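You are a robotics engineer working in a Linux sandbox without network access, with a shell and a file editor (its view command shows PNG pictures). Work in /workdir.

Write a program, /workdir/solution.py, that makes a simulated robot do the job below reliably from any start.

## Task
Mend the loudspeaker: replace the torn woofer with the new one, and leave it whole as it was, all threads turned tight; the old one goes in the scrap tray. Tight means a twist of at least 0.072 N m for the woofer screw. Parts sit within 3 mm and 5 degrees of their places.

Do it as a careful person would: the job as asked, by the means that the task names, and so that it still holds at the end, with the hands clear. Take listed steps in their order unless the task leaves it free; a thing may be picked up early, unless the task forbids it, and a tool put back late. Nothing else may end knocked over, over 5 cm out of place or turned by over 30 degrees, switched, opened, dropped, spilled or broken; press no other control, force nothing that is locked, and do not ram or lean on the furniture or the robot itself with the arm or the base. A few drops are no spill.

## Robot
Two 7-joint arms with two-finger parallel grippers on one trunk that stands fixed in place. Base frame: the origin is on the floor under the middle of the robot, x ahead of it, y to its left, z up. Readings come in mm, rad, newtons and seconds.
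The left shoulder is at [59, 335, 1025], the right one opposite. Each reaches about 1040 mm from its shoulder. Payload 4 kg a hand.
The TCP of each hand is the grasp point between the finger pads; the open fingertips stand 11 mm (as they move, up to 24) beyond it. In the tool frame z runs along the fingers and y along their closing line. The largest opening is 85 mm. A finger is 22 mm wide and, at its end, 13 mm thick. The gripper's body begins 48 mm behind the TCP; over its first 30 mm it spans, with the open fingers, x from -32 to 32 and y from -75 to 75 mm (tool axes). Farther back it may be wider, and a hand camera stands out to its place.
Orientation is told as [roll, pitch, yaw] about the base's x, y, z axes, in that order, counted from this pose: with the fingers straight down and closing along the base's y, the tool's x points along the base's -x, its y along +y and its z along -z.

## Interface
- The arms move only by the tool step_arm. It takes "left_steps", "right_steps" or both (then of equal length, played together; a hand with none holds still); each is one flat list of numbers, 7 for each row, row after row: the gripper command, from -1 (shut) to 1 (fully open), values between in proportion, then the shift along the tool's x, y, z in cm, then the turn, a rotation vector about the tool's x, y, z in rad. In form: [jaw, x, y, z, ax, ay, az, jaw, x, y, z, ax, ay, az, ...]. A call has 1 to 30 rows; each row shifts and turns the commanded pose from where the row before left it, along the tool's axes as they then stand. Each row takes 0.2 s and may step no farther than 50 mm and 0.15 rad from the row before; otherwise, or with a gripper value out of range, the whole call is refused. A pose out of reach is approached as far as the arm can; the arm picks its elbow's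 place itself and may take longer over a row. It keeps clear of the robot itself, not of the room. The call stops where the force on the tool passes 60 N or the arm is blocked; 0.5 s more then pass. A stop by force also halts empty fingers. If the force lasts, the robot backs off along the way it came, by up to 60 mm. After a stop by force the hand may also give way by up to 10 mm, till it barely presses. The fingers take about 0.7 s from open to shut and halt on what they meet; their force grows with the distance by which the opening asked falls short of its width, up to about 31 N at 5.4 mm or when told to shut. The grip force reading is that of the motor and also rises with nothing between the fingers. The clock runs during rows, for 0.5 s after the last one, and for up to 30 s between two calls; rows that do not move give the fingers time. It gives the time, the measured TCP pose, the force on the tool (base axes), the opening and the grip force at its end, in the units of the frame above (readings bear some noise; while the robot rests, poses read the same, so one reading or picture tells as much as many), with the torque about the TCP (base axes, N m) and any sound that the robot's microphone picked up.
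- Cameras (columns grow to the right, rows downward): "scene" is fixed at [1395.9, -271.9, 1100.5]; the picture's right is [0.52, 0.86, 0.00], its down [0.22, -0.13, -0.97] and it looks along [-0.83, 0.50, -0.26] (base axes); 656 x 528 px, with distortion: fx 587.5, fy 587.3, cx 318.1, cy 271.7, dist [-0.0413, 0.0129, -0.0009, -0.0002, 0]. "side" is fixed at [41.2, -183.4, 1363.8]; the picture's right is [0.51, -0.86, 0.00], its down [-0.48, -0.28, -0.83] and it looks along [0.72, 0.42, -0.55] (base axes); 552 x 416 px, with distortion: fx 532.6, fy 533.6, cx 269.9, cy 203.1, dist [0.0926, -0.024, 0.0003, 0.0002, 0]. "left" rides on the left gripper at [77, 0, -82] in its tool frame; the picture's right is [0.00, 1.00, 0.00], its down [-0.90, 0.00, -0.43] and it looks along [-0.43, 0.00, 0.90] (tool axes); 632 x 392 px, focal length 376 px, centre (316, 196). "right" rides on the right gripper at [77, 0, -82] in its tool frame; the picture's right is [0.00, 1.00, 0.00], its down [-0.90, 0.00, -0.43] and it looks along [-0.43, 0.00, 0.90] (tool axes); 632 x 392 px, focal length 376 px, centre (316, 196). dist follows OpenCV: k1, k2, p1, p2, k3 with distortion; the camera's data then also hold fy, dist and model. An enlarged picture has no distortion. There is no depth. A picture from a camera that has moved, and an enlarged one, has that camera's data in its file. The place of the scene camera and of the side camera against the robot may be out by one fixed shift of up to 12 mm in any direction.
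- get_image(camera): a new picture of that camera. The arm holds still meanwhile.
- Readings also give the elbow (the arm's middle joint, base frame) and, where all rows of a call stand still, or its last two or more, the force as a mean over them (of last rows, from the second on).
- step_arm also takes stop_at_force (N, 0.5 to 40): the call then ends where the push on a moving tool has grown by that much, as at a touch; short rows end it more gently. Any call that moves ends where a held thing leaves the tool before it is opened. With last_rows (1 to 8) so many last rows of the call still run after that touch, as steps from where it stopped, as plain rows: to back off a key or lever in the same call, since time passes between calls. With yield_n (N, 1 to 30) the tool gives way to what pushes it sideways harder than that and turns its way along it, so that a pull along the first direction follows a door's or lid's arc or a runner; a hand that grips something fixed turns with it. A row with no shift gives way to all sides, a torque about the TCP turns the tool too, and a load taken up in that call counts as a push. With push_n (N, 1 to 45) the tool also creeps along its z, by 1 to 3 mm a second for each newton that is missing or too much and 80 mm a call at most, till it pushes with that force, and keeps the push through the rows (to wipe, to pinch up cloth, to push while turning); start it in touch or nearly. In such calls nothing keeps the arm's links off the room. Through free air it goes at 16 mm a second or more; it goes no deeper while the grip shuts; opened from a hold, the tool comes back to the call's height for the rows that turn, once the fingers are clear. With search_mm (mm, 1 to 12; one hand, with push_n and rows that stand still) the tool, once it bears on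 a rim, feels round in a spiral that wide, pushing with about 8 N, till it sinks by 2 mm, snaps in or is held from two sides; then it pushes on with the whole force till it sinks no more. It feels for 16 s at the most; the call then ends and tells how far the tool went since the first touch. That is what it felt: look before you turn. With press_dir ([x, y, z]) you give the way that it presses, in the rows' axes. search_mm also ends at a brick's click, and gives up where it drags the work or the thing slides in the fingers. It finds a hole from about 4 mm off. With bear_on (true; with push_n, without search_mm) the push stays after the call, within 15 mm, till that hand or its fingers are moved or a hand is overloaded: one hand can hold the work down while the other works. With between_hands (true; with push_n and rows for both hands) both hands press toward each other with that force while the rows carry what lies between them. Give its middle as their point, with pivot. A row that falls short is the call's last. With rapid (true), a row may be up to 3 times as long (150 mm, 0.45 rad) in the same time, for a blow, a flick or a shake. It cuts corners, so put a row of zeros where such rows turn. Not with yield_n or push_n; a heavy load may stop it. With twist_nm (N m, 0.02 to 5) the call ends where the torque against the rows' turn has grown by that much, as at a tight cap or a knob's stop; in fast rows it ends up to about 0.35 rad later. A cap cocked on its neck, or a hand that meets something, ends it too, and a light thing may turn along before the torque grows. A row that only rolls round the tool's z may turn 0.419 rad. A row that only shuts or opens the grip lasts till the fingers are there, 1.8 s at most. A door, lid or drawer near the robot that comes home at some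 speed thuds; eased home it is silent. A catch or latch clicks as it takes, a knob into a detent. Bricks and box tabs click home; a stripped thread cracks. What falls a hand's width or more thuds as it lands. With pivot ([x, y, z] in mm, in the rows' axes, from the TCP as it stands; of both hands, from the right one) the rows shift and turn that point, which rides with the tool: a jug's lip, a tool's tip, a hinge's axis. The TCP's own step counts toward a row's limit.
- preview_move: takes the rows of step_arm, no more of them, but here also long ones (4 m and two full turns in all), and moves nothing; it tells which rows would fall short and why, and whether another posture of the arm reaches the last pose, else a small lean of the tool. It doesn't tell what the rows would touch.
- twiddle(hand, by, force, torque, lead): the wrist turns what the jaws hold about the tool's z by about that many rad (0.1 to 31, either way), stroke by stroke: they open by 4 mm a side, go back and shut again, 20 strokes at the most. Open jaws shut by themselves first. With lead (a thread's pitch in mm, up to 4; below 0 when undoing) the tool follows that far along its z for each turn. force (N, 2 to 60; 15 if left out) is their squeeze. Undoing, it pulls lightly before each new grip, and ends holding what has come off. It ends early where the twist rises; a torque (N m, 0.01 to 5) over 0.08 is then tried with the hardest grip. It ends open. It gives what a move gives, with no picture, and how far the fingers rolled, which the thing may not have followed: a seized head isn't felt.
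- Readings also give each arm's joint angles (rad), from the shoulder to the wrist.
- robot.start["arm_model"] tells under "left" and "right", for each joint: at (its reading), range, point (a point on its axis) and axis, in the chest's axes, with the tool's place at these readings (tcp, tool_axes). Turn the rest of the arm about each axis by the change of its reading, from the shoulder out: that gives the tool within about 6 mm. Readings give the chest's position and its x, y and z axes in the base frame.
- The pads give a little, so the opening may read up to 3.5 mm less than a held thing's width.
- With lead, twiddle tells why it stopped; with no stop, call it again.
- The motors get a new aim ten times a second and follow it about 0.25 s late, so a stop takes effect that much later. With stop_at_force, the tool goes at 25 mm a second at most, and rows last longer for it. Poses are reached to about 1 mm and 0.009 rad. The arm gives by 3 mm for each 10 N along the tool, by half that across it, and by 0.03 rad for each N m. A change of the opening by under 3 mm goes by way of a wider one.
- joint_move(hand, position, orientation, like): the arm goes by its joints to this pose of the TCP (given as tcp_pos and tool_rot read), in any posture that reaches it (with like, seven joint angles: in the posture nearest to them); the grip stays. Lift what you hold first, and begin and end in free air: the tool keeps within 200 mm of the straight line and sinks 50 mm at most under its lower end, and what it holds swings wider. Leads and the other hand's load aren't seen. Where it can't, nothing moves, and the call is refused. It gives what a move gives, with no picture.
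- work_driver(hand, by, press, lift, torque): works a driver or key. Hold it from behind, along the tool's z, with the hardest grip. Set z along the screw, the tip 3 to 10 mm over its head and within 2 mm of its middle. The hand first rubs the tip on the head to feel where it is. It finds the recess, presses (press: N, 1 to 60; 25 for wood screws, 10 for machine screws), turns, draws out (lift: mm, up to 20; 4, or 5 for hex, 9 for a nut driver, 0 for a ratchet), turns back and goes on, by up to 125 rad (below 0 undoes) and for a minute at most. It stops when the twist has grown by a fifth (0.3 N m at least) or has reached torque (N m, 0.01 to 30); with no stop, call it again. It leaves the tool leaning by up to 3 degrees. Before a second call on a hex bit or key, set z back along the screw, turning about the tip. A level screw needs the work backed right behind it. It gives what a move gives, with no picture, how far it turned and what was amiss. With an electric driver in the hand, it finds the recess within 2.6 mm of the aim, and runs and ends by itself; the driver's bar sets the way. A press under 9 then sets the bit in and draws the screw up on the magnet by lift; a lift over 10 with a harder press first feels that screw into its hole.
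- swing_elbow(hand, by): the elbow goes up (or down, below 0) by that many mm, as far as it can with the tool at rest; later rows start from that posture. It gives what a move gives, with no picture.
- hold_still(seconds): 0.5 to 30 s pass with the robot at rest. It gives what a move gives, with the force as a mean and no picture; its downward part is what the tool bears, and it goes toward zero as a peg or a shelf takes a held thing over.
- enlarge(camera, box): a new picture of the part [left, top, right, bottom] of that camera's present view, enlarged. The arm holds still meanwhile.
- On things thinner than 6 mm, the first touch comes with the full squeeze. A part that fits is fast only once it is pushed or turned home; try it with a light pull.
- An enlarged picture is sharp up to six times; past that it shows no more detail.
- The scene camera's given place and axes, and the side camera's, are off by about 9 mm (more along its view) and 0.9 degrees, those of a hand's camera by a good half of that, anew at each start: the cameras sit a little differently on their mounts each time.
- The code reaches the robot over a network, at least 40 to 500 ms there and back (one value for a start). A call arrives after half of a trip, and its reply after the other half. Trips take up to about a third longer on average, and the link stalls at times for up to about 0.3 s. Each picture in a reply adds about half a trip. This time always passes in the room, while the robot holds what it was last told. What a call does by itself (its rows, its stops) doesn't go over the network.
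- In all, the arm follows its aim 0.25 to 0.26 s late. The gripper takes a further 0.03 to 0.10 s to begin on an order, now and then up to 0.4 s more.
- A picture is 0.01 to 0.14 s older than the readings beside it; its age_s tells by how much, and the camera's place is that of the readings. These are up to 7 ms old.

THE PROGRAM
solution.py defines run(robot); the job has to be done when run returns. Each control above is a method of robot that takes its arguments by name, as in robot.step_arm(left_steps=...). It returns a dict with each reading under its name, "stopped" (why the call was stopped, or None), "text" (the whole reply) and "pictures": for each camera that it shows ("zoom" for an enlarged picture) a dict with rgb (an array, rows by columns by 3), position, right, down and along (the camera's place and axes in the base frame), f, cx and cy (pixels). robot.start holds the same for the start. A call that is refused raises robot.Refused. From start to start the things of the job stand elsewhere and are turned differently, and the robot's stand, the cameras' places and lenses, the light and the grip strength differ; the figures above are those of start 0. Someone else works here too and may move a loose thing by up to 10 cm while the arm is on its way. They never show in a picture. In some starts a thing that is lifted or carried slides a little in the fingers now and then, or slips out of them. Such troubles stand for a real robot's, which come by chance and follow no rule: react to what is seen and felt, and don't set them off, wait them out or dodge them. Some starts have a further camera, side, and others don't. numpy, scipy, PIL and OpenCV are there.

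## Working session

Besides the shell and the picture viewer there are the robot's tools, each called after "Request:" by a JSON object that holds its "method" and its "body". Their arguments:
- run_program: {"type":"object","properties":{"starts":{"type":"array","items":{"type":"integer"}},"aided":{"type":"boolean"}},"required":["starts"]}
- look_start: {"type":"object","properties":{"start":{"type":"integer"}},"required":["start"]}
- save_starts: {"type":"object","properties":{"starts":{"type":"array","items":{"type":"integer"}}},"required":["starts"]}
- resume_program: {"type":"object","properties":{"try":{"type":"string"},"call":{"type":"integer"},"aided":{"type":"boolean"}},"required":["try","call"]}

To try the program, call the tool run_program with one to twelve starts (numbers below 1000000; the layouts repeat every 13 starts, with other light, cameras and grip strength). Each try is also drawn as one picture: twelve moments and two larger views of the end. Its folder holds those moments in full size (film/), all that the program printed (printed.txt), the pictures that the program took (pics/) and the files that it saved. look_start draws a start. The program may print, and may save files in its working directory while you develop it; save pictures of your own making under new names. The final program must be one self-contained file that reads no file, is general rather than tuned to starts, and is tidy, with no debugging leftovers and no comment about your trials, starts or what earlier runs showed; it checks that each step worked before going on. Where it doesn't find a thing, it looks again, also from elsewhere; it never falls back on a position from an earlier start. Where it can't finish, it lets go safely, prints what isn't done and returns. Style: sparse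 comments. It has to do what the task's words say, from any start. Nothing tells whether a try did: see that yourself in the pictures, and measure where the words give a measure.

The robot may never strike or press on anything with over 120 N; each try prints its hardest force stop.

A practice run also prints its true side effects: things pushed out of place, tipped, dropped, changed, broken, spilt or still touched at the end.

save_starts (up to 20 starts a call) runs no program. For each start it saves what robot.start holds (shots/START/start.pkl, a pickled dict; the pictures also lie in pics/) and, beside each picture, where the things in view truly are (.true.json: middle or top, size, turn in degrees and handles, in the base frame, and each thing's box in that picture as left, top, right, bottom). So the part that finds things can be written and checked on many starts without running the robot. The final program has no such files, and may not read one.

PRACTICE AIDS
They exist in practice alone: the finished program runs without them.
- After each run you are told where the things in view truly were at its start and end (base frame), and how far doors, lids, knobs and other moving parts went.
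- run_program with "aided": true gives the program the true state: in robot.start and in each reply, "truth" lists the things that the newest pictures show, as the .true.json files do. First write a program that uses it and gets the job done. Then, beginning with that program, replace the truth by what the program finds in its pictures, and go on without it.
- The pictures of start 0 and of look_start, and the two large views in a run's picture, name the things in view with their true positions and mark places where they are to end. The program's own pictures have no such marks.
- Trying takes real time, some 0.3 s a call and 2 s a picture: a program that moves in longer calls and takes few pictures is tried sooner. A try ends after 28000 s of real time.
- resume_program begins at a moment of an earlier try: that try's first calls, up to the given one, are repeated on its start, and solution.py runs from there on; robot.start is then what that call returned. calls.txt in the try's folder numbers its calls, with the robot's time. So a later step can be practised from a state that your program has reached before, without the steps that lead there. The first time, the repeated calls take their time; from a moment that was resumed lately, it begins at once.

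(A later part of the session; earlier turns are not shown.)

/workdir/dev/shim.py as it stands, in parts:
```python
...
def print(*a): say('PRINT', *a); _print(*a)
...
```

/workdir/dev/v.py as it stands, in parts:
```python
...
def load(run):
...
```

```bash
cd /workdir; cat src/d_job.py
```

```text
class Job:
    LOOKOUTS = [(0, 0), (0, -150), (-110, -40), (130, -20), (0, 130), (130, -170), (-110, -190)]
    CALIBRATION = [(15, 0, 0, 280, 316, 90), (15, 15, 0, 175, 316, 120), (15, -20, 0, 200, 500, 70),
                   (60, 0, 20, 280, 110, 90), (100, 15, 0, 190, 130, 100), (100, -20, 0, 280, 316, 230),
                   (150, 0, -20, 270, 530, 110), (190, 10, 0, 165, 316, 60), (190, -20, 0, 260, 200, 170)]
    HEAD_IN_HAND = np.array([4.5, 0.0, 17.5])

    def __init__(self, robot):
        self.robot = robot
        self.hand, self.helper = Arm(robot, 'left', -0.9), Arm(robot, 'right', -2.0)
        self.mount, self.table = np.zeros(9), 740.0
        self.holding = self.cabinet = self.dock = self.tip = self.driver_axes = None
        self.green_side = 1
        self.leftmost = self.hand.aim[0][1] + 70

    # Looking

    def picture(self):
        return View(self.robot.get_image(camera='left')['pictures']['left'], self.mount)

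    def enlarged(self, point, reach):
        position, R = self.hand.pose()
        v = (CAMERA_AXES.T @ (R.T @ (point - position) - CAMERA_AT) - self.mount[:3]) @ rot(self.mount[3:6])
        half = np.clip(reach * 376 / v[2], 33, 196)
        column, row = np.clip([316, 196] + 376 * v[:2] / v[2], half, [632 - half, 392 - half])
        box = [int(column - half), int(row - half), int(column + half), int(row + half)]
        return View(self.robot.enlarge(camera='left', box=box)['pictures']['zoom'], self.mount)

    @staticmethod
    def viewpoint(point, R, distance, column=316, row=120):
        """The hand's pose from which point shows at that pixel."""
        ray = CAMERA_AXES @ [(column - 316) / 376, (row - 196) / 376, 1]
        return point - R @ (CAMERA_AT + distance * ray / np.linalg.norm(ray)), R

    def travel(self, pose, point=FINGERTIPS, clear=255, slack=15):
        """Go to a pose with point at least that high above the table on the way."""
        z = self.table + clear
        position, R = pose
        over = position + max(0.0, z - (position + R @ point)[2]) * UP
        self.hand.go(self.hand.above(point, z), (over, R), pose, slack=slack)

    def overhead(self, point, lean=15, turn=0.0):
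        """An attitude with the camera on the far side, from where it looks nearly straight down."""
        toward = radial(point) + turn
        return attitude(toward + np.pi, lean * DEG, toward)

    def scan(self, name, near, height, find):
        """Look from one place after another round near, till find gives the thing's place."""
        for dx, dy in self.LOOKOUTS:
            middle = np.array([near[0] + dx, min(near[1] + dy, self.leftmost), self.table + height])
            R = attitude(radial(middle) + 0.5, 5 * DEG * max(-3, (apart(middle, SHOULDER) - 520) / 50))
            self.travel(self.viewpoint(middle, R, 480 - 0.75 * height, row=150), slack=200)
            place = find(self.picture(), middle)
            if place:
                return place
        raise Trouble(f'{name} is nowhere to be seen')

    def scan_for(self, name, near, height, outline, yaws, grain, enough):
        def find(view, middle):
            place = view.search(outline, middle, 330 - 0.6 * height, yaws, grain)
            return place if place.support > enough else None

        return self.scan(name, near, height, find)

    def spot(self, view, outline, place, enough, yaws, grain=2.0):
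        """The place in view of a thing last seen at place, which may have been moved since; else None."""
        found = view.settle(outline, place, (4, 1.5, 1))
        if found.support < enough:
            found = view.search(outline, place.origin, 130, yaws, grain)
        return found if found.support >= enough else None

    def find_cabinet(self, outline=CABINET, overhead=False):
        yaws = np.arange(0, 360, 6) * DEG
        for attempt in range(4):
            if self.cabinet is None or attempt > 1 and not self.holding:
                self.cabinet = self.scan_for('the loudspeaker', (620, 70), CABINET_HEIGHT, outline, yaws, 3, 0.4)
            middle = self.cabinet.at(0, 40)
            if self.holding == 'driver':
                R = self.upright(radial(middle) + 0.4 + 0.1 * attempt)
                position, R = self.viewpoint(middle, R, 340, 505, 100)
                position[2] = max(position[2], middle[2] + 45 - (R @ self.tip)[2])
                self.travel((position, R), self.tip, CABINET_HEIGHT + 45, slack=60)
            else:
                R = self.overhead(middle) if overhead else attitude(radial(middle) + 0.5, 14 * DEG)
                self.travel(self.viewpoint(middle, R, 250 + 40 * attempt), clear=CABINET_HEIGHT + 70, slack=60)
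            view = self.picture()
            found = self.spot(view, outline, self.cabinet, 0.4, yaws)
            if found:
                moved, self.cabinet = apart(found.origin, self.cabinet.origin), found
                if moved < 25:
                    return view
        raise Trouble('the loudspeaker cannot be made out')

    def find_driver(self):
        """The driver stands in its block and shows a white cross on its red top."""
        def find(view, middle):
            rgb, points = view.from_above(middle, 260, 1.0)
            red = np.nan_to_num(rgb[..., 0] - 1.7 * rgb[..., 1] - 10) > 0
            ring = np.float32([[9 < np.hypot(x, y) < 13 for x in range(-13, 14)] for y in range(-13, 14)])
            pale = np.nan_to_num(rgb[..., 1])
            score = cv2.blur(pale, (5, 5)) - cv2.filter2D(pale, -1, ring / ring.sum())
            score *= cv2.filter2D(np.float32(red), -1, ring / ring.sum()) > 0.9
            if score.max() < 30:
                return None
            best = points.reshape(-1, 3)[score.argmax()]
            place = self.enlarged(best, 35).search(CROSS, best, 8, np.arange(0, 90, 15) * DEG, 0.5)
            return place if place.support > 0.7 else None

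        place = self.scan('the electric driver', (370, 190), BLOCK_HEIGHT - HOLE_DEPTH + DRIVER_LENGTH, find)
        self.dock = Place(level(place.origin, self.table + BLOCK_HEIGHT), wrap(place.yaw, np.pi / 2))
        return place.origin

    def calibrate(self):
        """Find the camera's true seat and the table's height from several views of the cross on the driver."""
        for _ in range(3):
            self.mount = np.zeros(9)
            cross, sights, offsets = self.find_driver(), [], []
            for yaw, tilt, roll, distance, column, row in self.CALIBRATION:
                R = Rotation.from_euler('xyz', [roll, -tilt, yaw], degrees=True).as_matrix() @ FLIP
                self.hand.go(self.viewpoint(cross, R, distance, column, row), slack=60)
                view = self.enlarged(cross, 35)
                offsets.append(self.hand.pose()[0] - view.tcp)
                place = view.search(CROSS, cross, 25, np.arange(0, 90, 15) * DEG, 0.5)
                if place.support > 0.7:
                    sights.append((view, (view.pixel(place.origin) - view.centre) / view.f))

            def misses(n):
                seen = [((n[6:] - v.eye) @ v.axes - n[:3]) @ rot(n[3:6]) for v, _ in sights]
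                errors = [p[:2] - slope * p[2] for p, (_, slope) in zip(seen, sights)]
                return np.concatenate(errors + [n[:3] / 40, n[3:6] / 0.08])

            result = least_squares(misses, [0, 0, 0, 0, 0, 0, *cross], x_scale='jac')
            if len(sights) >= 8 and abs(result.fun[:-6]).max() < 0.7:
                self.mount = np.append(result.x[:6], np.median(offsets, 0))
                cross = result.x[6:] + self.mount[6:]
                self.table = cross[2] - DRIVER_LENGTH + HOLE_DEPTH - BLOCK_HEIGHT
                self.dock = Place(level(cross, self.table + BLOCK_HEIGHT), self.dock.yaw)
                return
        raise Trouble("the hand's camera could not be calibrated")

    # Moving

    def get_ready(self):
        self.helper.go((self.helper.aim[0] + [0, -30, 30], None), (np.array([300, -430, 1150]), attitude(-0.6)))
        self.hand.go(self.hand.above(np.zeros(3), 1130))
        self.hand.reading = self.robot.joint_move(hand='left', position=[430.0, 130.0, 1150.0],
                                                  orientation=[0.0, 0.0, 0.3], like=[0.5, 0.3, 0, 1.3, 0, 1.5, 2.3])
        self.hand.aim = self.hand.pose()

    def feed(self, point, goal, R, start, slack, offsets, force, within):
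        """Lower a held thing's point to goal, trying a little aside wherever it stops short."""
        hand, height = self.hand, start
        for offset in offsets:
            hand.put(point, goal + offset + height * UP, R, within)
            hand.feel(-(height + 1) * UP, force, 1.2)
            short = hand.at(point)[2] - goal[2]
            if short < slack:
                return True
            height = short + 2
            hand.rise(2.5)
        return False

    # The driver

    def upright(self, yaw):
        """The hand's attitude at that yaw that holds the driver straight up."""
        return rot((yaw + np.pi) * UP) @ self.driver_axes.T

    def measure_driver(self, view):
        tip, R = view.in_room(self.tip, self.driver_axes)
        grip = tip + DRIVER_GRIP * R[:, 2]
        for slide, tilt in sorted(((s, t) for s in (0, -8, 8, -16, 16) for t in (0, -7, 7, -14, 14, -22, 22)),
                                  key=lambda guess: np.hypot(*guess)):
            Q = R @ rot(tilt * DEG * Y)
            origin, Q, support = view.settle_free(DRIVER, grip + (slide - DRIVER_GRIP) * Q[:, 2], Q, (4, 1.5, 0.7), 0.02)
            if support > 0.7:
                self.tip, self.driver_axes = view.in_hand(origin, Q)
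                return
        raise Slipped('the driver is not in the hand as it should be')

    def station(self, yaw):
        """A free place in front of the robot where both hands can meet."""
        R = self.upright(yaw)
        return np.array([340, 0, self.table + 140]) - R @ self.tip, R

    def take_driver(self):
        hand = self.hand
        for attempt in range(4):
            if attempt > 1:
                self.find_driver()
            R = attitude(self.dock.yaw + np.pi, 24 * DEG)
            tip = self.dock.at(z=-HOLE_DEPTH)
            hand.set_jaw(70)
            self.travel((tip + (DRIVER_GRIP + 40) * UP, R))
            view = self.picture()
            tip, axes, support = view.settle_free(DRIVER, tip, self.dock.R, (6, 2, 0.7), 0.02)
            if support < 0.7:
                continue
            grip, yaw = tip + DRIVER_GRIP * axes[:, 2], np.arctan2(axes[1, 0], axes[0, 0])
            self.dock = Place(level(tip + HOLE_DEPTH * axes[:, 2], self.dock.origin[2]), yaw)
            R = attitude(yaw + np.pi, 24 * DEG)
            hand.go((grip + 36 * UP, R))
            if hand.feel(-34 * UP, 5, 5):
                continue
            hand.put(np.zeros(3), grip, R, 0.7, 3)
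            if not 38 < hand.grip(0, 5) < 47:
                hand.grip(70)
                continue
            self.holding = 'driver'
            position, R = hand.pose()
            self.tip, self.driver_axes = R.T @ (tip - position), R.T @ axes
            hand.rise(HOLE_DEPTH + 30, 12)
            self.measure_driver(self.picture())
            hand.go(self.hand.above(self.tip, self.table + 140), self.station(np.pi / 2))
            return
        raise Trouble('the driver could not be taken')

    def stow_driver(self):
        hand = self.hand
        self.travel(self.station(np.pi / 2), self.tip, 175)
        for attempt in range(3):
            R = self.upright(self.dock.yaw + np.pi)
            position, R = self.viewpoint(self.dock.origin, R, 320 + 30 * attempt, 150, 50)
            position[2] = max(position[2], self.table + 110 - (R @ self.tip)[2])
            hand.go(hand.above(self.tip, self.table + 110), (position, R))
            self.measure_driver(self.picture())
            hole = self.enlarged(self.dock.origin, 40).search(BLOCK_HOLE, self.dock.origin, 10 + 20 * attempt, [0], 0.5)
            if hole.support < 0.6:
                continue
            R = self.upright(self.dock.yaw + np.pi)
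            hand.go((hole.at(z=35) - R @ self.tip, R))
            if self.feed(self.tip, hole.at(z=-20), R, 23, 2, around(1.2, 9), 3, 0.6):
                hand.feel((22 - HOLE_DEPTH + 3) * UP, 4, 4)
                hand.feel(-6 * UP, 3, 1.5)
                hand.grip(68)
                self.holding = None
                self.dock = Place(hole.origin, self.dock.yaw)
                hand.rise(60)
                return
        raise Trouble('the driver could not be put back')

    def green_shows(self):
        view = self.picture()
        self.measure_driver(view)
        tip, R = view.in_room(self.tip, self.driver_axes)
        for side in (1, -1):
            spots = np.array([[[0, side * y, BAR_HEIGHT + z] for y in range(24, 33)] for z in range(-6, 7, 2)])
            red, green, blue = np.nan_to_num(view.sample(view.pixel(tip + spots @ R.T))).transpose(2, 0, 1)
            if np.mean(green > 1.3 * np.maximum(red, blue) + 5) > 0.2:
                self.green_side = side
                return True
        return False

    def set_way(self, inward):
        """The driver turns screws in while the green end of its bar is pushed in."""
        hand, helper, push = self.hand, self.helper, heading(110 * DEG)
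        for attempt in range(4):
            if self.green_shows() != inward:
                return
            side = self.green_side * (1 if inward or attempt % 2 else -1)
            self.travel(self.station((20 if side > 0 else 200) * DEG), self.tip, 140)
            self.measure_driver(self.picture())
            position, R = hand.pose()
            bar = position + R @ (self.tip + (BAR_HEIGHT - 5) * self.driver_axes[:, 2])
            R, rest = attitude(-70 * DEG, 80 * DEG, 110 * DEG), helper.aim
            outside = bar - 130 * push - R @ FINGERTIPS, R
            helper.set_jaw(0)
            helper.go(outside)
            helper.put(FINGERTIPS, bar - 42 * push, R, 1.0, 2)
            helper.feel((17 + attempt) * push, 7, 1.5)
            helper.go(outside, rest)
        raise Trouble("the driver's bar could not be set")

    def seat_bit(self, corner, lowest, highest):
        """Set the bit into the screw whose head stands between those heights."""
        hand = self.hand
        for _ in range(3):
            self.measure_driver(self.find_cabinet())
            if np.linalg.norm(self.tip) > DRIVER_GRIP + 11:
                self.stow_driver()
                self.take_driver()
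                self.measure_driver(self.find_cabinet())
            head, yaw = self.cabinet.at(*corner, highest), radial(self.cabinet.at(*corner)) + 0.6
            R = self.upright(yaw)
            self.travel((head + 12 * UP - R @ self.tip, R), self.tip, CABINET_HEIGHT + 40)
            for offset in around(1.0, 3):
                self.measure_driver(self.picture())
                hand.put(self.tip, head + offset + 4 * UP, self.upright(yaw), 0.8, 3)
                hand.press(3, rest=7)
                if self.bit_sits(corner, lowest, highest):
                    return
                hand.go(hand.above(self.tip, head[2] + 12), step=10)
        raise Trouble('the bit did not go into a screw')

    def bit_sits(self, corner, lowest, highest):
        tip = self.cabinet.local(self.hand.at(self.tip))
        return apart(tip, corner) < 2.6 and lowest - 4.8 < tip[2] < highest - 1.2

    def draw_bit(self, unwind=0.0):
        position, R = self.hand.aim
        self.hand.go((position, rot(unwind * UP) @ R), (position, None), (position + 30 * UP, None), step=7.5)

    def undo(self, corner):
        hand = self.hand
        for attempt in range(3):
            self.seat_bit(corner, TIGHT_HEAD, LOOSE_HEAD if attempt else TIGHT_HEAD)
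            for rows in (20, 6, 6, 6):
                before = hand.at(self.tip)[2]
                hand.press(13, rest=rows)
                if hand.at(self.tip)[2] - before < 0.4:
                    break
            undone = self.bit_sits(corner, LOOSE_HEAD, LOOSE_HEAD + 2)
            self.draw_bit()
            if undone:
                return
        raise Trouble('a screw did not come undone')

    def tighten(self, corner):
        """Run the screw down till the twist rises, then prove the twist by hand with the motor at rest."""
        hand = self.hand
        for attempt in range(4):
            self.seat_bit(corner, TIGHT_HEAD if attempt else LOOSE_HEAD, LOOSE_HEAD)
            if self.bit_sits(corner, LOOSE_HEAD, LOOSE_HEAD):
                hand.press(12, rest=8)
            hand.twist(self.tip, -0.147, 0.005, 10, 0.13)
            tight = self.bit_sits(corner, TIGHT_HEAD, TIGHT_HEAD) and any(
                hand.twist(self.tip, -0.175, 0.03, 4, 0.11) and hand.read('torque')[2] > PROOF_TWIST for _ in range(2))
            self.draw_bit(0.05)
            if tight:
                return
        raise Trouble('a screw did not come tight')

    # The screws

    def screw_attitude(self, head):
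        """Beside the tweeter on the near side, the camera is swung away from the tool block."""
        x, y, _ = self.cabinet.local(head)
        return attitude(radial(head) + (1.2 if x < 0 and y > 60 else 0.5), 17 * DEG)

    def see_head(self, head, reach=6):
        """The top of an upright screw, if one shows within reach of that place."""
        found = self.enlarged(head, 14 + reach).search(SCREW_HEAD, head, reach, [0], 0.15)
        return found.origin if found.support > 0.5 else None

    def pick_screw(self, spot):
        """Take the upright screw whose top is near that spot of the cabinet; gives its tip in the hand's axes."""
        hand = self.hand
        for attempt in range(4):
            hand.set_jaw(24)
            self.find_cabinet()
            head = self.cabinet.at(*spot)
            R = self.screw_attitude(head)
            self.travel((head + 14 * UP - R @ self.HEAD_IN_HAND, R), clear=CABINET_HEIGHT + 45)
            head = self.see_head(head, 6 + 3 * attempt)
            if head is None:
                continue
            hand.put(self.HEAD_IN_HAND, head + 10 * UP, R, 1.5, 2)
            if hand.feel(-8 * UP, 3, 3):
                continue
            hand.put(self.HEAD_IN_HAND, head, R, 0.7)
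            if 7.5 < hand.grip(0) < 10.5:
                self.holding = 'screw'
                position, R = hand.pose()
                tip = R.T @ (head - SCREW_LENGTH * UP - position) * [1, 0, 1]
                if not hand.feel(12 * UP, 6, 3):
                    hand.go(hand.above(tip, self.cabinet.origin[2] + 22), step=15)
                    return tip
            self.release_screw()
        raise Trouble('a screw could not be picked up')

    def carry_screw(self, tip, goal):
        """Bring the screw's tip over goal; gives the tip as it sits in the hand there."""
        hand, R = self.hand, self.screw_attitude(goal)
        self.travel((level(goal, self.cabinet.origin[2] + 8) - R @ tip, R), tip, CABINET_HEIGHT + 22)
        expected = hand.at(tip) + SCREW_LENGTH * UP
        head = self.see_head(expected)
        if head is None or hand.read('width') < 3:
            raise Slipped('the screw is not in the hand as it should be')
        return tip

    def release_screw(self):
        self.hand.grip(24)
        self.holding = None
        self.hand.rise(14, 7)

    def park_screw(self, corner):
        """Stand the undone screw on the cabinet, beside the tweeter; gives the spot of its top."""
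        hand = self.hand
        tip = self.pick_screw((*corner, LOOSE_HEAD))
        spot = self.cabinet.at(*PARKING[corner])
        tip = self.carry_screw(tip, spot)
        hand.put(tip, spot + 2 * UP, self.screw_attitude(spot), 1.5, 2)
        hand.feel(-4 * UP, 1.5, 0.7)
        self.release_screw()
        head = self.see_head(spot + SCREW_LENGTH * UP)
        if head is None:
            raise Slipped('the screw did not stay upright')
        return self.cabinet.local(head)

    def insert_screw(self, spot, corner):
        for _ in range(3):
            tip = self.pick_screw(spot)
            goal = self.cabinet.at(*corner, LOOSE_HEAD - SCREW_LENGTH)
            tip = self.carry_screw(tip, goal)
            if not self.feed(tip, goal, self.screw_attitude(goal), 9, 1.5, around(0.8, 13), 1.5, 0.4):
                raise Trouble('a screw did not go into its hole')
            self.release_screw()
            head = self.see_head(goal + SCREW_LENGTH * UP)
            if head is not None and apart(head, goal) < 1.8:
                return
            spot = (*corner, LOOSE_HEAD + 3)
        raise Trouble('a screw does not sit in its hole')

    # The woofers

    def lift_woofer(self, outline, place, yaws, attitude_for):
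        """Take a woofer by its plug; gives its middle and axes in the hand's axes."""
        hand = self.hand
        for attempt in range(5):
            R = attitude_for(place)
            hand.set_jaw(34)
            self.travel((place.at(z=36 + 60 * (attempt % 2)) - R @ FINGERTIPS, R))
            found = self.spot(self.picture(), outline, place, 0.45, yaws)
            if not found:
                if attempt:
                    place = self.scan_for('the woofer', place.origin, place.origin[2] - self.table, outline, yaws, 2, 0.7)
                continue
            moved, place = apart(found.origin, place.origin), found
            if moved > 6:
                continue
            R = attitude_for(place)
            hand.go((place.at(z=24) - R @ FINGERTIPS, R), step=15)
            if hand.feel(-20 * UP, 4, 4):
                continue
            hand.put(FINGERTIPS, place.at(z=2), R, 0.6, 3)
            if not 16 < hand.grip(0) < 23:
                hand.grip(34)
                continue
            self.holding = 'woofer'
            position, R = hand.pose()
            held = R.T @ (place.origin - position), R.T @ place.R
            if hand.feel(12 * UP, 14, 3):
                raise Trouble('the woofer does not come free')
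            hand.rise(50, 10)
            return held
        raise Trouble('the woofer could not be taken')

    def measure_woofer(self, view, held):
        origin, R, support = view.settle_free(WOOFER, *view.in_room(*held), (5, 1.5, 0.7), 0.05)
        if support < 0.4:
            raise Slipped('the woofer is not in the hand as it should be')
        return view.in_hand(origin, R)

    def carry(self, point, target, R):
        z = self.table + CABINET_HEIGHT + SCREW_LENGTH + WOOFER_HEIGHT + 18
        self.hand.go(self.hand.above(point, z), (level(target, z) - R @ point, R), step=25)

    def release_woofer(self):
        self.hand.grip(34)
        self.holding = None
        self.hand.rise(45)

    def scrap_old_woofer(self):
        hand, yaws = self.hand, np.arange(0, 90, 6) * DEG
        tray = self.scan_for('the scrap tray', self.cabinet.origin + 190 * X, TRAY_HEIGHT, TRAY, yaws, 3, 0.45)
        self.find_cabinet(overhead=True)
        old = Place(self.cabinet.at(z=FLANGE), self.cabinet.yaw)
        held = self.lift_woofer(CONE, old, [old.yaw], lambda place: self.overhead(place.origin, 28))
        for _ in range(3):
            goal = level(tray.origin - 18 * heading(radial(tray.origin)), self.table + TRAY_FLOOR + WOOFER_HEIGHT)
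            R = self.overhead(goal, 28)
            self.carry(held[0], goal, R)
            hand.go((goal + 70 * UP - R @ held[0], R), step=25)
            view = self.picture()
            held = self.measure_woofer(view, held)
            found = self.spot(view, TRAY, tray, 0.25, yaws, 3)
            if found and apart(found.origin, tray.origin) < 15:
                break
            tray = found or tray
        else:
            raise Trouble('the scrap tray cannot be made out')
        hand.feel(-62 * UP, 4, 5)
        hand.feel(-14 * UP, 3, 2)
        self.release_woofer()
        if self.picture().settle(CONE, Place(goal, 0), (12, 4, 1.5)).support < 0.5:
            raise Trouble('the torn woofer is not seen in the tray')

    def fit_new_woofer(self):
        hand, yaws = self.hand, np.arange(0, 90, 6) * DEG
        self.find_cabinet(OPEN_CABINET, overhead=True)
        new = self.scan_for('the new woofer', self.cabinet.origin - [220, 50, 0], WOOFER_HEIGHT, WOOFER, yaws, 2, 0.7)
        toward = radial(self.cabinet.origin)

        def attitude_for(place):
            turn = wrap(self.cabinet.yaw - place.yaw, np.pi / 2)
            return attitude(toward - turn + np.pi, 15 * DEG, toward - turn)

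        held = self.lift_woofer(WOOFER, new, yaws, attitude_for)
        nominal = attitude(toward + np.pi, 15 * DEG, toward)

        def square(held):
            axis = nominal @ held[1][:, 0]
            yaw = np.arctan2(axis[1], axis[0])
            return rot((yaw + wrap(self.cabinet.yaw - yaw, np.pi / 2)) * UP) @ held[1].T

        for _ in range(4):
            self.carry(held[0], self.cabinet.origin, square(held))
            view = self.picture()
            held = self.measure_woofer(view, held)
            found = self.spot(view, BOX, self.cabinet, 0.25, self.cabinet.yaw + np.arange(-30, 31, 5) * DEG)
            if not found or apart(found.origin, self.cabinet.origin) > 2:
                self.cabinet = found or self.cabinet
                continue
            goal, R = self.cabinet.at(z=FLANGE), square(held)
            hand.put(held[0], goal + (WOOFER_HEIGHT + 5) * UP, R, 1.0, 2)
            if hand.feel((6 - WOOFER_HEIGHT) * UP, 3, 4):
                continue
            held = self.measure_woofer(self.picture(), held)
            if self.feed(held[0], goal, square(held), 5, 1.2, around(0.8, 9), 3, 0.4):
                break
        else:
            raise Trouble('the new woofer did not go into its seat')
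        self.release_woofer()
        view = self.find_cabinet(overhead=True)
        cone = view.settle(CONE, Place(self.cabinet.at(z=FLANGE), 0))
        if cone.support < 0.6 or apart(cone.origin, self.cabinet.origin) > 2:
            raise Trouble('the new woofer does not sit in its place')

    def mend(self):
        self.get_ready()
        self.calibrate()
        self.find_cabinet()
        self.take_driver()
        was_inward = not self.green_shows()
        self.set_way(inward=False)
        for corner in CORNERS:
            self.undo(corner)
        self.stow_driver()
        parked = [self.park_screw(corner) for corner in PARKING]
        self.scrap_old_woofer()
        self.fit_new_woofer()
        for corner in reversed(PARKING):
            self.insert_screw(parked.pop(), corner)
        self.take_driver()
        self.set_way(inward=True)
        for corner in CORNERS:
            self.tighten(corner)
        self.travel(self.station(np.pi / 2), self.tip, 175)
        self.set_way(was_inward)
        self.stow_driver()
        self.find_cabinet()
        self.hand.rise(60)


def run(robot):
    job = Job(robot)
    try:
        job.mend()
        print('done')
    except (Trouble, robot.Refused) as trouble:
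        print('not done:', trouble)
```

```bash
cd /workdir; ls runs | tail -20; grep -n "tighten" runs/025_start34/log.txt | head -3; awk '/tighten/{f=1} f' runs/025_start34/log.txt | sed -E 's/  +/ /g; s/\[ /[/g; s/ \]/]/g; s/\x27//g' | grep -v "settle\|free\|get_image" | cut -c1-200 | tail -110
```

```text
020_start0
020_start1
021_start0
021_start1
022_start1
023_start1
024_start27
024_start28
024_start29
024_start30
024_start31
024_start32
025_start29
025_start33
025_start34
025_start35
025_start36
025_start37
025_start38
025_start44
632:  409 728 tighten/seat_bit/find_cabinet l 9  [ 556.6  -65.3 1125.3] F [ 0.5 -1.  -3.7] Tz 0.02 w 42.5 
633:  410 get_image tighten/seat_bit/find_cabinet
638:  411 732 tighten/seat_bit l 7  [ 596.7   80.5 1097.5] F [-0.5  0.2 -3.1] Tz -0.01 w 42.5 
 409 728 tighten/seat_bit/find_cabinet l 9 [556.6 -65.3 1125.3] F [0.5 -1. -3.7] Tz 0.02 w 42.5 
# cabinet [625.99 35.9 870.11] 350.10 sup 0.46 err [-0.06 -0.71 0.11] -10.0 screws [([-39.0, -38.2, 1.9], 0), ([-38.5, 40.1, 1.9], 0), ([39.1, -37.7, 1.9], 0), ([38.8, 39.4, 1.9], 0)]
# driver [84.14 3.42 188.35] [-0.41 -0.02 -0.91] err [-0.77 -0.5 0.43]
 411 732 tighten/seat_bit l 7 [596.7 80.5 1097.5] F [-0.5 0.2 -3.1] Tz -0.01 w 42.5 
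# driver [84.13 3.39 188.36] [-0.41 -0.02 -0.91] err [-0.21 -0.46 0.37]
 413 734 tighten/seat_bit l 2 [594.5 81. 1088.9] F [0.5 -0.5 -2.7] Tz -0.02 w 42.5 
# put miss [-0.02 0.13 -1.54]
 414 736 tighten/seat_bit l 7 {push_n: 3} [594.2 81.3 1083.9] F [0.7 -0.4 2.5] Tz 0.0 w 42.5 
# tip [-0.06 0.69 7.46]
 415 738 tighten l 8 {push_n: 12} [593.4 81.3 1082.5] F [-0.1 1.1 7.8] Tz 0.01 w 42.5 
# tip [0.12 0.9 6.07]
 416 744 tighten l 30 {push_n: 10, twist_nm: 0.13} [593.5 81.4 1078.2] F [0.2 0.4 -0.5] Tz 0.05 w 42.5 !! [TWIST stopped in row 22 ]
# tip [0.25 0.95 1.77]
 417 746 tighten l 9 {push_n: 4, twist_nm: 0.11} [593.4 81.6 1078.2] F [0.2 -0.2 -0.9] Tz 0.09 w 42.5 !! [TWIST stopped in row 5 (]
# tip [0.2 0.87 1.77]
 418 748 tighten l 9 {push_n: 4, twist_nm: 0.11} [593.6 81.5 1078.2] F [-0.3 -0.1 -1.2] Tz 0.23 w 42.3 !! [TWIST stopped in row 4 (]
# tip [0. 0.86 1.76]
 419 750 tighten/draw_bit l 7 [594.6 81.7 1107.5] F [0. -0.7 -3.7] Tz 0.02 w 42.3 
 420 752 tighten/seat_bit/find_cabinet l 7 [556.4 -66.4 1119.4] F [0.3 0.5 -3.7] Tz 0.03 w 42.3 
# cabinet [626.04 35.98 870.11] 350.03 sup 0.47 err [-0.02 -0.62 0.11] -10.0 screws [([-39.0, -38.3, 1.9], 0), ([-38.5, 39.9, -3.1], 0), ([39.1, -37.8, 1.9], 0), ([38.7, 39.3, 1.9], 0)]
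# driver [84.22 3.1 188.33] [-0.41 -0.02 -0.91] err [-0.09 -0.28 0.04]
 422 755 tighten/seat_bit l 6 [658.2 -7.8 1098.8] F [-0.1 0.3 -3.9] Tz 0.02 w 42.3 
# driver [84.2 3.04 188.35] [-0.41 -0.02 -0.91] err [-0.58 -0.15 -0.46]
 424 757 tighten/seat_bit l 2 [657.5 -9.3 1090.6] F [0.6 -0.4 -4.1] Tz 0.0 w 42.3 
 425 758 tighten/seat_bit l 2 [658. -9.5 1090.9] F [-0.9 -0.5 -3.3] Tz 0.04 w 42.3 
 426 760 tighten/seat_bit l 2 [658. -9.4 1090.9] F [-0.2 0.6 -2.1] Tz 0.02 w 42.3 
# put miss [-0.09 -1.17 0.45]
 427 762 tighten/seat_bit l 7 {push_n: 3} [658.2 -9.3 1084.] F [0.5 0.7 0.7] Tz -0.01 w 42.3 
# tip [-0.3 0.37 7.55]
 428 764 tighten l 8 {push_n: 12} [657.9 -9.4 1082.4] F [-1.2 2. 7.1] Tz 0.03 w 42.3 
# tip [-0.23 0.5 5.95]
 429 770 tighten l 30 {push_n: 10, twist_nm: 0.13} [657.2 -9.8 1078.1] F [0.2 -0.7 0.1] Tz -0.02 w 42.3 !! [TWIST stopped in row 23 ]
# tip [0.26 1. 1.66]
 430 772 tighten l 9 {push_n: 4, twist_nm: 0.11} [657.2 -9.5 1078.1] F [-0.2 0.3 -1.4] Tz 0.14 w 42.3 !! [TWIST stopped in row 5 (]
# tip [0.19 0.66 1.65]
 431 774 tighten/draw_bit l 7 [657.4 -8.9 1107.1] F [0.3 0.6 -3.] Tz 0.01 w 42.3 
 432 776 tighten/seat_bit/find_cabinet l 6 [557. -69.2 1119.7] F [0.2 1.2 -3.3] Tz 0.03 w 42.3 
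# cabinet [625.82 36.15 870.11] 350.07 sup 0.49 err [-0.23 -0.46 0.11] -10.0 screws [([-38.8, -38.4, 1.9], 0), ([-38.3, 39.8, -3.1], 0), ([39.3, -37.9, -3.1], 0), ([39.0, 39.2, 1.9], 0)]
# driver [84.36 2.96 188.25] [-0.41 -0.02 -0.91] err [-0.98 -0.63 -0.4]
 434 779 tighten/seat_bit l 8 [670.7 68.2 1097.] F [-0.7 -0.8 -3.3] Tz 0.02 w 42.3 
# driver [84.4 2.92 188.27] [-0.41 -0.02 -0.91] err [-0.29 -0.84 -0.54]
 436 781 tighten/seat_bit l 2 [670.8 69. 1089.8] F [-1.4 1.2 -3.4] Tz 0.05 w 42.3 
 437 783 tighten/seat_bit l 2 [672.2 68.1 1090.9] F [-0.2 0.1 -3.1] Tz -0.02 w 42.3 
# put miss [0.28 -0.6 0.45]
 438 785 tighten/seat_bit l 7 {push_n: 3} [671.8 67.9 1083.8] F [0.3 0.1 0.5] Tz 0.0 w 42.3 
# tip [0.32 0.12 7.35]
 439 788 tighten l 8 {push_n: 12} [671.1 68.7 1081.7] F [1.2 0.9 8.7] Tz 0.04 w 42.3 
# tip [0.21 0.66 5.25]
 440 793 tighten l 30 {push_n: 10, twist_nm: 0.13} [671.3 68.9 1078.9] F [0.5 -0.6 -0.8] Tz 0.04 w 42.3 !! [TWIST stopped in row 23 ]
# tip [0.86 0.65 2.45]
 441 796 tighten l 9 {push_n: 4, twist_nm: 0.11} [671.7 69. 1078.9] F [-0.2 0. -0.8] Tz 0.01 w 42.3 
# tip [0.95 0.67 2.45]
 442 798 tighten l 9 {push_n: 4, twist_nm: 0.11} [671.7 69.3 1078.9] F [-0.4 1.1 1.8] Tz -0.03 w 42.3 
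# tip [0.56 0.53 2.45]
 443 801 tighten/draw_bit l 7 [672.2 68.6 1106.] F [0.2 -0.4 -1.5] Tz 0.02 w 42.3 
 444 803 tighten/seat_bit/find_cabinet l 8 [558.2 -68. 1121.7] F [0.3 0. -3.] Tz 0.02 w 42.3 
# cabinet [625.81 35.89 870.11] 350.03 sup 0.47 err [-0.25 -0.71 0.11] -10.0 screws [([-38.8, -38.2, 1.9], 0), ([-38.3, 40.1, -3.1], 0), ([39.3, -37.7, -3.1], 0), ([39.9, 39.6, -3.1], 0)]
# driver [84.99 2.64 187.78] [-0.41 -0.01 -0.91] err [-0.39 -0.48 -0.19]
 446 806 tighten/seat_bit l 8 [670.9 68.7 1099.1] F [-1.1 0.6 -3.1] Tz 0.0 w 42.3 
# driver [85.04 2.6 187.79] [-0.41 -0.01 -0.91] err [-0.77 -0.44 -0.27]
 448 809 tighten/seat_bit l 2 [671.7 68.5 1091.3] F [0.8 -0.8 -3.2] Tz 0.0 w 42.3 
 449 810 tighten/seat_bit l 2 [671.5 68.2 1091.1] F [-0.5 0.9 -2.2] Tz -0.02 w 42.3 
 450 811 tighten/seat_bit l 2 [670.5 67.7 1090.7] F [0.5 -0.4 -3.] Tz 0.0 w 42.3 
# put miss [-0.11 -0.76 0.43]
 451 814 tighten/seat_bit l 7 {push_n: 3} [670.7 67.9 1080.2] F [-0.6 -0.8 -3.6] Tz -0.03 w 42.3 
# tip [0.19 -0.54 3.93]
 452 815 tighten l 30 {push_n: 10, twist_nm: 0.13} [669.8 68.9 1078.8] F [0.5 0. 1.4] Tz 0.03 w 42.3 !! [TWIST stopped in row 6 (]
# tip [0.85 0.97 2.54]
 453 818 tighten l 9 {push_n: 4, twist_nm: 0.11} [669.4 69. 1078.8] F [0.5 0.7 1.3] Tz -0.02 w 42.3 
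# tip [0.5 1.02 2.54]
 454 821 tighten l 9 {push_n: 4, twist_nm: 0.11} [669.6 69.3 1078.9] F [-0.1 0.9 2.3] Tz 0.07 w 42.3 
# tip [0.59 0.75 2.64]
 455 823 tighten/draw_bit l 7 [668.9 68.5 1109.2] F [0.4 -0.2 -2.7] Tz -0.04 w 42.3 
 456 826 tighten/seat_bit/find_cabinet l 8 [556.7 -68.2 1120.3] F [0.1 -0.6 -3.] Tz 0.03 w 42.3 
# cabinet [625.9 36.23 870.11] 350.08 sup 0.47 err [-0.15 -0.38 0.11] -10.0 screws [([-38.9, -38.5, 1.9], 0), ([-38.3, 39.8, -3.1], 0), ([39.2, -38.0, -3.1], 0), ([39.9, 39.2, -3.1], 0)]
# driver [85.59 2.6 187.31] [-0.41 -0.01 -0.91] err [-0.58 0.26 0.04]
 458 829 tighten/seat_bit l 8 [669.4 69.7 1096.5] F [-0.8 0.5 -2.4] Tz -0.05 w 42.3 
# driver [85.62 2.57 187.32] [-0.41 -0.01 -0.91] err [-0.18 0.06 0.25]
 460 831 tighten/seat_bit l 2 [672.2 68.2 1089.7] F [0.4 0.2 -3.8] Tz 0.02 w 42.3 
# put miss [0.08 0.76 -0.38]
 461 833 tighten/seat_bit l 7 {push_n: 3} [672.2 68.7 1079.] F [0. -1.1 -2.7] Tz 0.03 w 42.3 
# tip [0.13 0.56 2.91]
 462 835 tighten l 30 {push_n: 10, twist_nm: 0.13} [672.6 69.3 1078.7] F [1. -0.3 -0.8] Tz 0.01 w 42.3 !! [TWIST stopped in row 6 (]
# tip [0.87 1.19 2.61]
 463 838 tighten l 9 {push_n: 4, twist_nm: 0.11} [671.5 69.3 1078.4] F [0.2 -0.2 0.8] Tz 0.02 w 42.3 
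# tip [0.77 1.09 2.31]
 464 840 tighten l 9 {push_n: 4, twist_nm: 0.11} [671.7 69. 1078.5] F [0.4 0.4 2.4] Tz -0.01 w 42.3 
# tip [0.95 1.12 2.41]
 465 843 tighten/draw_bit l 7 [672.5 68.4 1107.] F [-1.1 0.3 -2.6] Tz 0.01 w 42.3 
 466 845 tighten/seat_bit/find_cabinet l 8 [555.9 -69.6 1119.1] F [0.3 0. -2.7] Tz 0.01 w 42.3 
# cabinet [626.04 35.98 870.11] 350.03 sup 0.46 err [-0.01 -0.63 0.11] -10.0 screws [([-39.0, -38.3, 1.9], 0), ([-38.5, 40.0, -3.1], 0), ([39.1, -37.8, -3.1], 0), ([39.7, 39.5, -3.1], 0)]
# driver [86.44 2.05 186.68] [-0.42 -0.01 -0.91] err [0.09 -0.71 0.38]
 468 848 tighten/seat_bit l 8 [671.1 70.1 1098.1] F [1. -0.3 -3.] Tz 0.01 w 42.3 
# driver [86.44 2.01 186.69] [-0.42 -0.01 -0.91] err [-0.13 -0.46 0.25]
 470 850 tighten/seat_bit l 2 [671.2 69. 1090.2] F [-0.1 -0.5 -3.] Tz -0.01 w 42.3 
# put miss [0.07 0.38 0.35]
 471 853 tighten/seat_bit l 7 {push_n: 3} [671.1 69. 1078.6] F [-0.7 -0.5 -3.9] Tz 0.0 w 42.3 
# tip [0.29 0.52 2.75]
 472 855 tighten l 30 {push_n: 10, twist_nm: 0.13} [671.2 68.7 1078.3] F [1.1 0.6 -0.4] Tz 0.01 w 42.3 !! [TWIST stopped in row 7 (]
# tip [1.26 0.95 2.45]
 473 858 tighten l 9 {push_n: 4, twist_nm: 0.11} [670.8 68.6 1078.3] F [0.7 0.9 1.9] Tz 0.03 w 42.3 
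# tip [1.18 0.98 2.45]
 474 860 tighten l 9 {push_n: 4, twist_nm: 0.11} [670.9 68.5 1078.4] F [0.1 -0.1 2.1] Tz 0.01 w 42.3 
# tip [1.07 0.95 2.55]
 475 863 tighten/draw_bit l 7 [670.8 68.4 1107.6] F [0.1 -1.2 -3.5] Tz -0.03 w 42.3 
PRINT not done: a screw did not come tight
```

```bash
cd /workdir; awk '/tighten/{f=1} f' runs/025_start35/log.txt | sed -E 's/  +/ /g; s/\[ /[/g; s/ \]/]/g; s/\x27//g' | grep -v "settle\|free\|get_image\|l 2 \[\|find_cabinet l" | cut -c1-170 | tail -75; python - <<'E'
import pickle,glob
f=glob.glob('/workdir/shots/*/start.pkl')[0]
s=pickle.load(open(f,'rb'))
for j in s['arm_model']['left']['joints'] if 'joints' in s['arm_model']['left'] else s['arm_model']['left'].items(): print(j)
E
```

```text
# cabinet [635.44 186.08 870.2] 354.88 sup 0.52 err [-1.07 -0.07 0.2] -5.0 screws [([-38.1, -38.6, 1.8], 0), ([-38.1, 39.7, 1.8], 0), ([40.2, -38.7, 1.8], 0), ([40.2, 39.
# driver [84.81 3.55 189.38] [-0.41 -0.02 -0.91] err [-0.34 0.03 -0.47]
 314 561 tighten/seat_bit l 8 [598.8 231.1 1099.7] F [0.3 -0.1 -2.6] Tz 0.03 w 42.1 
# driver [84.85 3.51 189.4] [-0.41 -0.02 -0.91] err [0.32 0.67 -0.14]
# put miss [0.16 -0.4 -0.46]
 317 565 tighten/seat_bit l 7 {push_n: 3} [600. 227.7 1084.9] F [0.5 0.4 0.9] Tz -0.04 w 42.1 
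# tip [1.18 0.51 7.14]
 318 568 tighten l 8 {push_n: 12} [599.2 227.3 1082.8] F [-0.2 1.4 6.4] Tz 0.0 w 42.1 
# tip [1.14 0.87 5.06]
 319 574 tighten l 30 {push_n: 10, twist_nm: 0.13} [599. 227.3 1079.8] F [0.7 1.7 -0.4] Tz 0.01 w 41.8 !! [TWIST stopped in row 25 ]
# tip [1.69 1.4 2.07]
 320 576 tighten l 9 {push_n: 4, twist_nm: 0.11} [599.1 227.9 1079.] F [-0.3 1.1 3.1] Tz 0.06 w 41.8 
# tip [2.14 1.51 1.27]
 321 578 tighten l 9 {push_n: 4, twist_nm: 0.11} [598.6 228.8 1079.] F [-0.9 0.8 -2.6] Tz 0.18 w 41.8 !! [TWIST stopped in row 5 (]
# tip [2.05 1.43 1.27]
 322 580 tighten/draw_bit l 7 [597.8 228.7 1109.1] F [0.4 1. -3.6] Tz -0.01 w 41.8 
# cabinet [635.7 185.73 870.2] 354.88 sup 0.54 err [-0.81 -0.42 0.2] -5.0 screws [([-38.4, -38.3, 1.8], 0), ([-38.4, 40.0, -3.2], 0), ([39.9, -38.3, 1.8], 0), ([39.9, 40.
# driver [85.86 2.76 188.81] [-0.42 -0.02 -0.91] err [0.13 -0.26 -0.48]
 325 586 tighten/seat_bit l 6 [674.3 144.6 1100.4] F [-1. 0.6 -3.7] Tz 0.03 w 41.8 
# driver [85.86 2.78 188.84] [-0.42 -0.02 -0.91] err [0.49 0.38 -0.54]
# put miss [-0.4 0.05 -0.16]
 330 592 tighten/seat_bit l 7 {push_n: 3} [670.5 143.3 1083.6] F [0.6 -0.1 0.7] Tz -0.02 w 41.8 
# tip [1.13 0.29 5.95]
 331 594 tighten l 8 {push_n: 12} [669.9 143.4 1082.1] F [1.1 -0.6 6.7] Tz 0.01 w 41.8 
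# tip [0.57 0.77 4.45]
 332 599 tighten l 30 {push_n: 10, twist_nm: 0.13} [669.3 143.3 1079.6] F [-0.5 0.8 1.2] Tz 0.02 w 41.8 !! [TWIST stopped in row 22 ]
# tip [1.4 0.99 1.97]
 333 602 tighten l 9 {push_n: 4, twist_nm: 0.11} [669.7 145.1 1079.7] F [0.7 -0.1 1.] Tz -0.02 w 41.8 
# tip [1.35 1.24 2.06]
 334 605 tighten l 9 {push_n: 4, twist_nm: 0.11} [671.1 145.6 1079.9] F [0. -0.2 2.8] Tz 0.01 w 41.8 
# tip [1.35 0.99 2.25]
 335 607 tighten/draw_bit l 7 [670.8 145.8 1107.5] F [0.7 0.5 -3.7] Tz -0.03 w 41.8 
# cabinet [635.35 186.06 870.2] 354.79 sup 0.54 err [-1.17 -0.1 0.2] -5.0 screws [([-38.0, -38.7, 1.8], 0), ([-38.1, 39.6, -3.2], 0), ([40.3, -38.6, -3.2], 0), ([40.2, 39
# driver [86.25 2.43 188.51] [-0.42 -0.01 -0.91] err [-0.42 0.8 -0.82]
 338 612 tighten/seat_bit l 6 [670. 143.2 1100.] F [1.3 0. -3.5] Tz -0.02 w 41.8 
# driver [86.28 2.42 188.55] [-0.42 -0.01 -0.91] err [-0.12 0.48 -0.28]
# put miss [0.22 -0.57 0.13]
 341 616 tighten/seat_bit l 7 {push_n: 3} [670.5 143.5 1081.9] F [0. 0.6 -2.6] Tz 0.01 w 41.8 
# tip [-0.23 -1.08 4.34]
 342 618 tighten l 30 {push_n: 10, twist_nm: 0.13} [671.8 144.5 1079.4] F [0.3 0.5 0.2] Tz -0.02 w 41.8 !! [TWIST stopped in row 7 (]
# tip [3.39 1.21 1.85]
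 343 620 tighten/draw_bit l 7 [670.5 143.7 1108.5] F [0.3 -0.4 -3.4] Tz -0.04 w 41.8 
# cabinet [635.24 185.84 870.2] 354.78 sup 0.51 err [-1.27 -0.31 0.2] -5.0 screws [([-37.9, -38.4, 1.8], 0), ([-38.0, 39.9, -3.2], 0), ([40.4, -38.3, -3.2], 0), ([40.3, 4
# driver [87.88 2.41 187.48] [-0.43 -0.01 -0.9] err [-0.05 0.37 -0.76]
 346 625 tighten/seat_bit l 6 [670.4 144.3 1098.9] F [-1.8 0.2 -3.] Tz -0.02 w 41.8 
# driver [87.94 2.37 187.49] [-0.43 -0.01 -0.9] err [-0.16 0.14 -0.3]
# put miss [0.52 0.42 -0.5]
 349 629 tighten/seat_bit l 7 {push_n: 3} [669.7 143.8 1080.7] F [0.1 0. -3.] Tz -0.02 w 41.8 
# tip [-0.05 0.74 3.4]
 350 631 tighten l 30 {push_n: 10, twist_nm: 0.13} [670.7 144.4 1079.4] F [0.3 1.2 -0.7] Tz 0.01 w 41.8 !! [TWIST stopped in row 6 (]
# tip [2.13 1.13 2.11]
 351 633 tighten l 9 {push_n: 4, twist_nm: 0.11} [670.2 144.2 1079.5] F [0.5 0.5 0.2] Tz 0.0 w 41.8 
# tip [2.38 1.06 2.22]
 352 636 tighten l 9 {push_n: 4, twist_nm: 0.11} [670.4 144.2 1079.5] F [1.3 -0.6 0.1] Tz -0.01 w 41.8 
# tip [2.58 0.98 2.22]
 353 638 tighten/draw_bit l 7 [669.4 143.5 1109.4] F [-0.2 -0.5 -3.4] Tz 0.03 w 41.8 
# cabinet [635.4 185.7 870.2] 354.73 sup 0.52 err [-1.12 -0.46 0.2] -5.0 screws [([-38.0, -38.4, 1.8], 0), ([-38.2, 40.0, -3.2], 0), ([40.3, -38.2, -3.2], 0), ([40.1, 40.
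# driver [88.63 2.09 186.9] [-0.43 -0.01 -0.9] err [-0.22 -0.09 -0.23]
 356 643 tighten/seat_bit l 6 [669.7 143.1 1098.5] F [0.1 0.3 -2.] Tz 0.01 w 41.8 
# driver [88.63 2.05 186.91] [-0.43 -0.01 -0.9] err [0.34 0.15 -0.44]
# put miss [0.26 0.65 -0.27]
 359 647 tighten/seat_bit l 7 {push_n: 3} [669.8 144.1 1080.4] F [-0.3 0.8 -3.1] Tz 0.01 w 41.8 
# tip [0.1 0.56 3.33]
 360 649 tighten l 30 {push_n: 10, twist_nm: 0.13} [670.7 144.8 1078.] F [1.5 0.7 -3.7] Tz 0.06 w 41.8 !! [TWIST stopped in row 7 (]
# tip [2.34 1.73 0.94]
 361 651 tighten/draw_bit l 7 [670.4 144.6 1108.] F [0.3 0. -3.8] Tz -0.04 w 41.8 
PRINT not done: a screw did not come tight
('at', [-0.14661, 0.08255, -0.43825, 1.53851, 0.03543, 1.52821, 2.84995])
('range', [[-3.05433, 3.05433], [-2.19911, 2.19911], [-3.05433, 3.05433], [0.03491, 2.53073], [-3.05433, 3.05433], [-2.04204, 2.04204], [-3.05433, 3.05433]])
('point', [[60.0, 330.0, -128.4], [59.2, 335.3, 0.0], [75.4, 344.2, 209.7], [90.8, 340.6, 419.6], [288.4, 274.6, 410.9], [389.7, 244.0, 406.4], [389.7, 243.9, 239.0]])
('axis', [[0.0, 0.0, -1.0], [-0.1461, 0.9893, 0.0], [0.0816, 0.012, 0.9966], [0.2861, 0.9576, -0.035], [0.9569, -0.2874, -0.0424], [0.2877, 0.9577, 0.0005], [0.0003, 0.0004, -1.0]])
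('slides', [False, False, False, False, False, False, False])
('tcp', [389.8, 243.9, 96.9])
('tool_axes', [[-1.0, 0.0002, -0.0003], [0.0002, 1.0, 0.0004], [0.0003, 0.0004, -1.0]])
```

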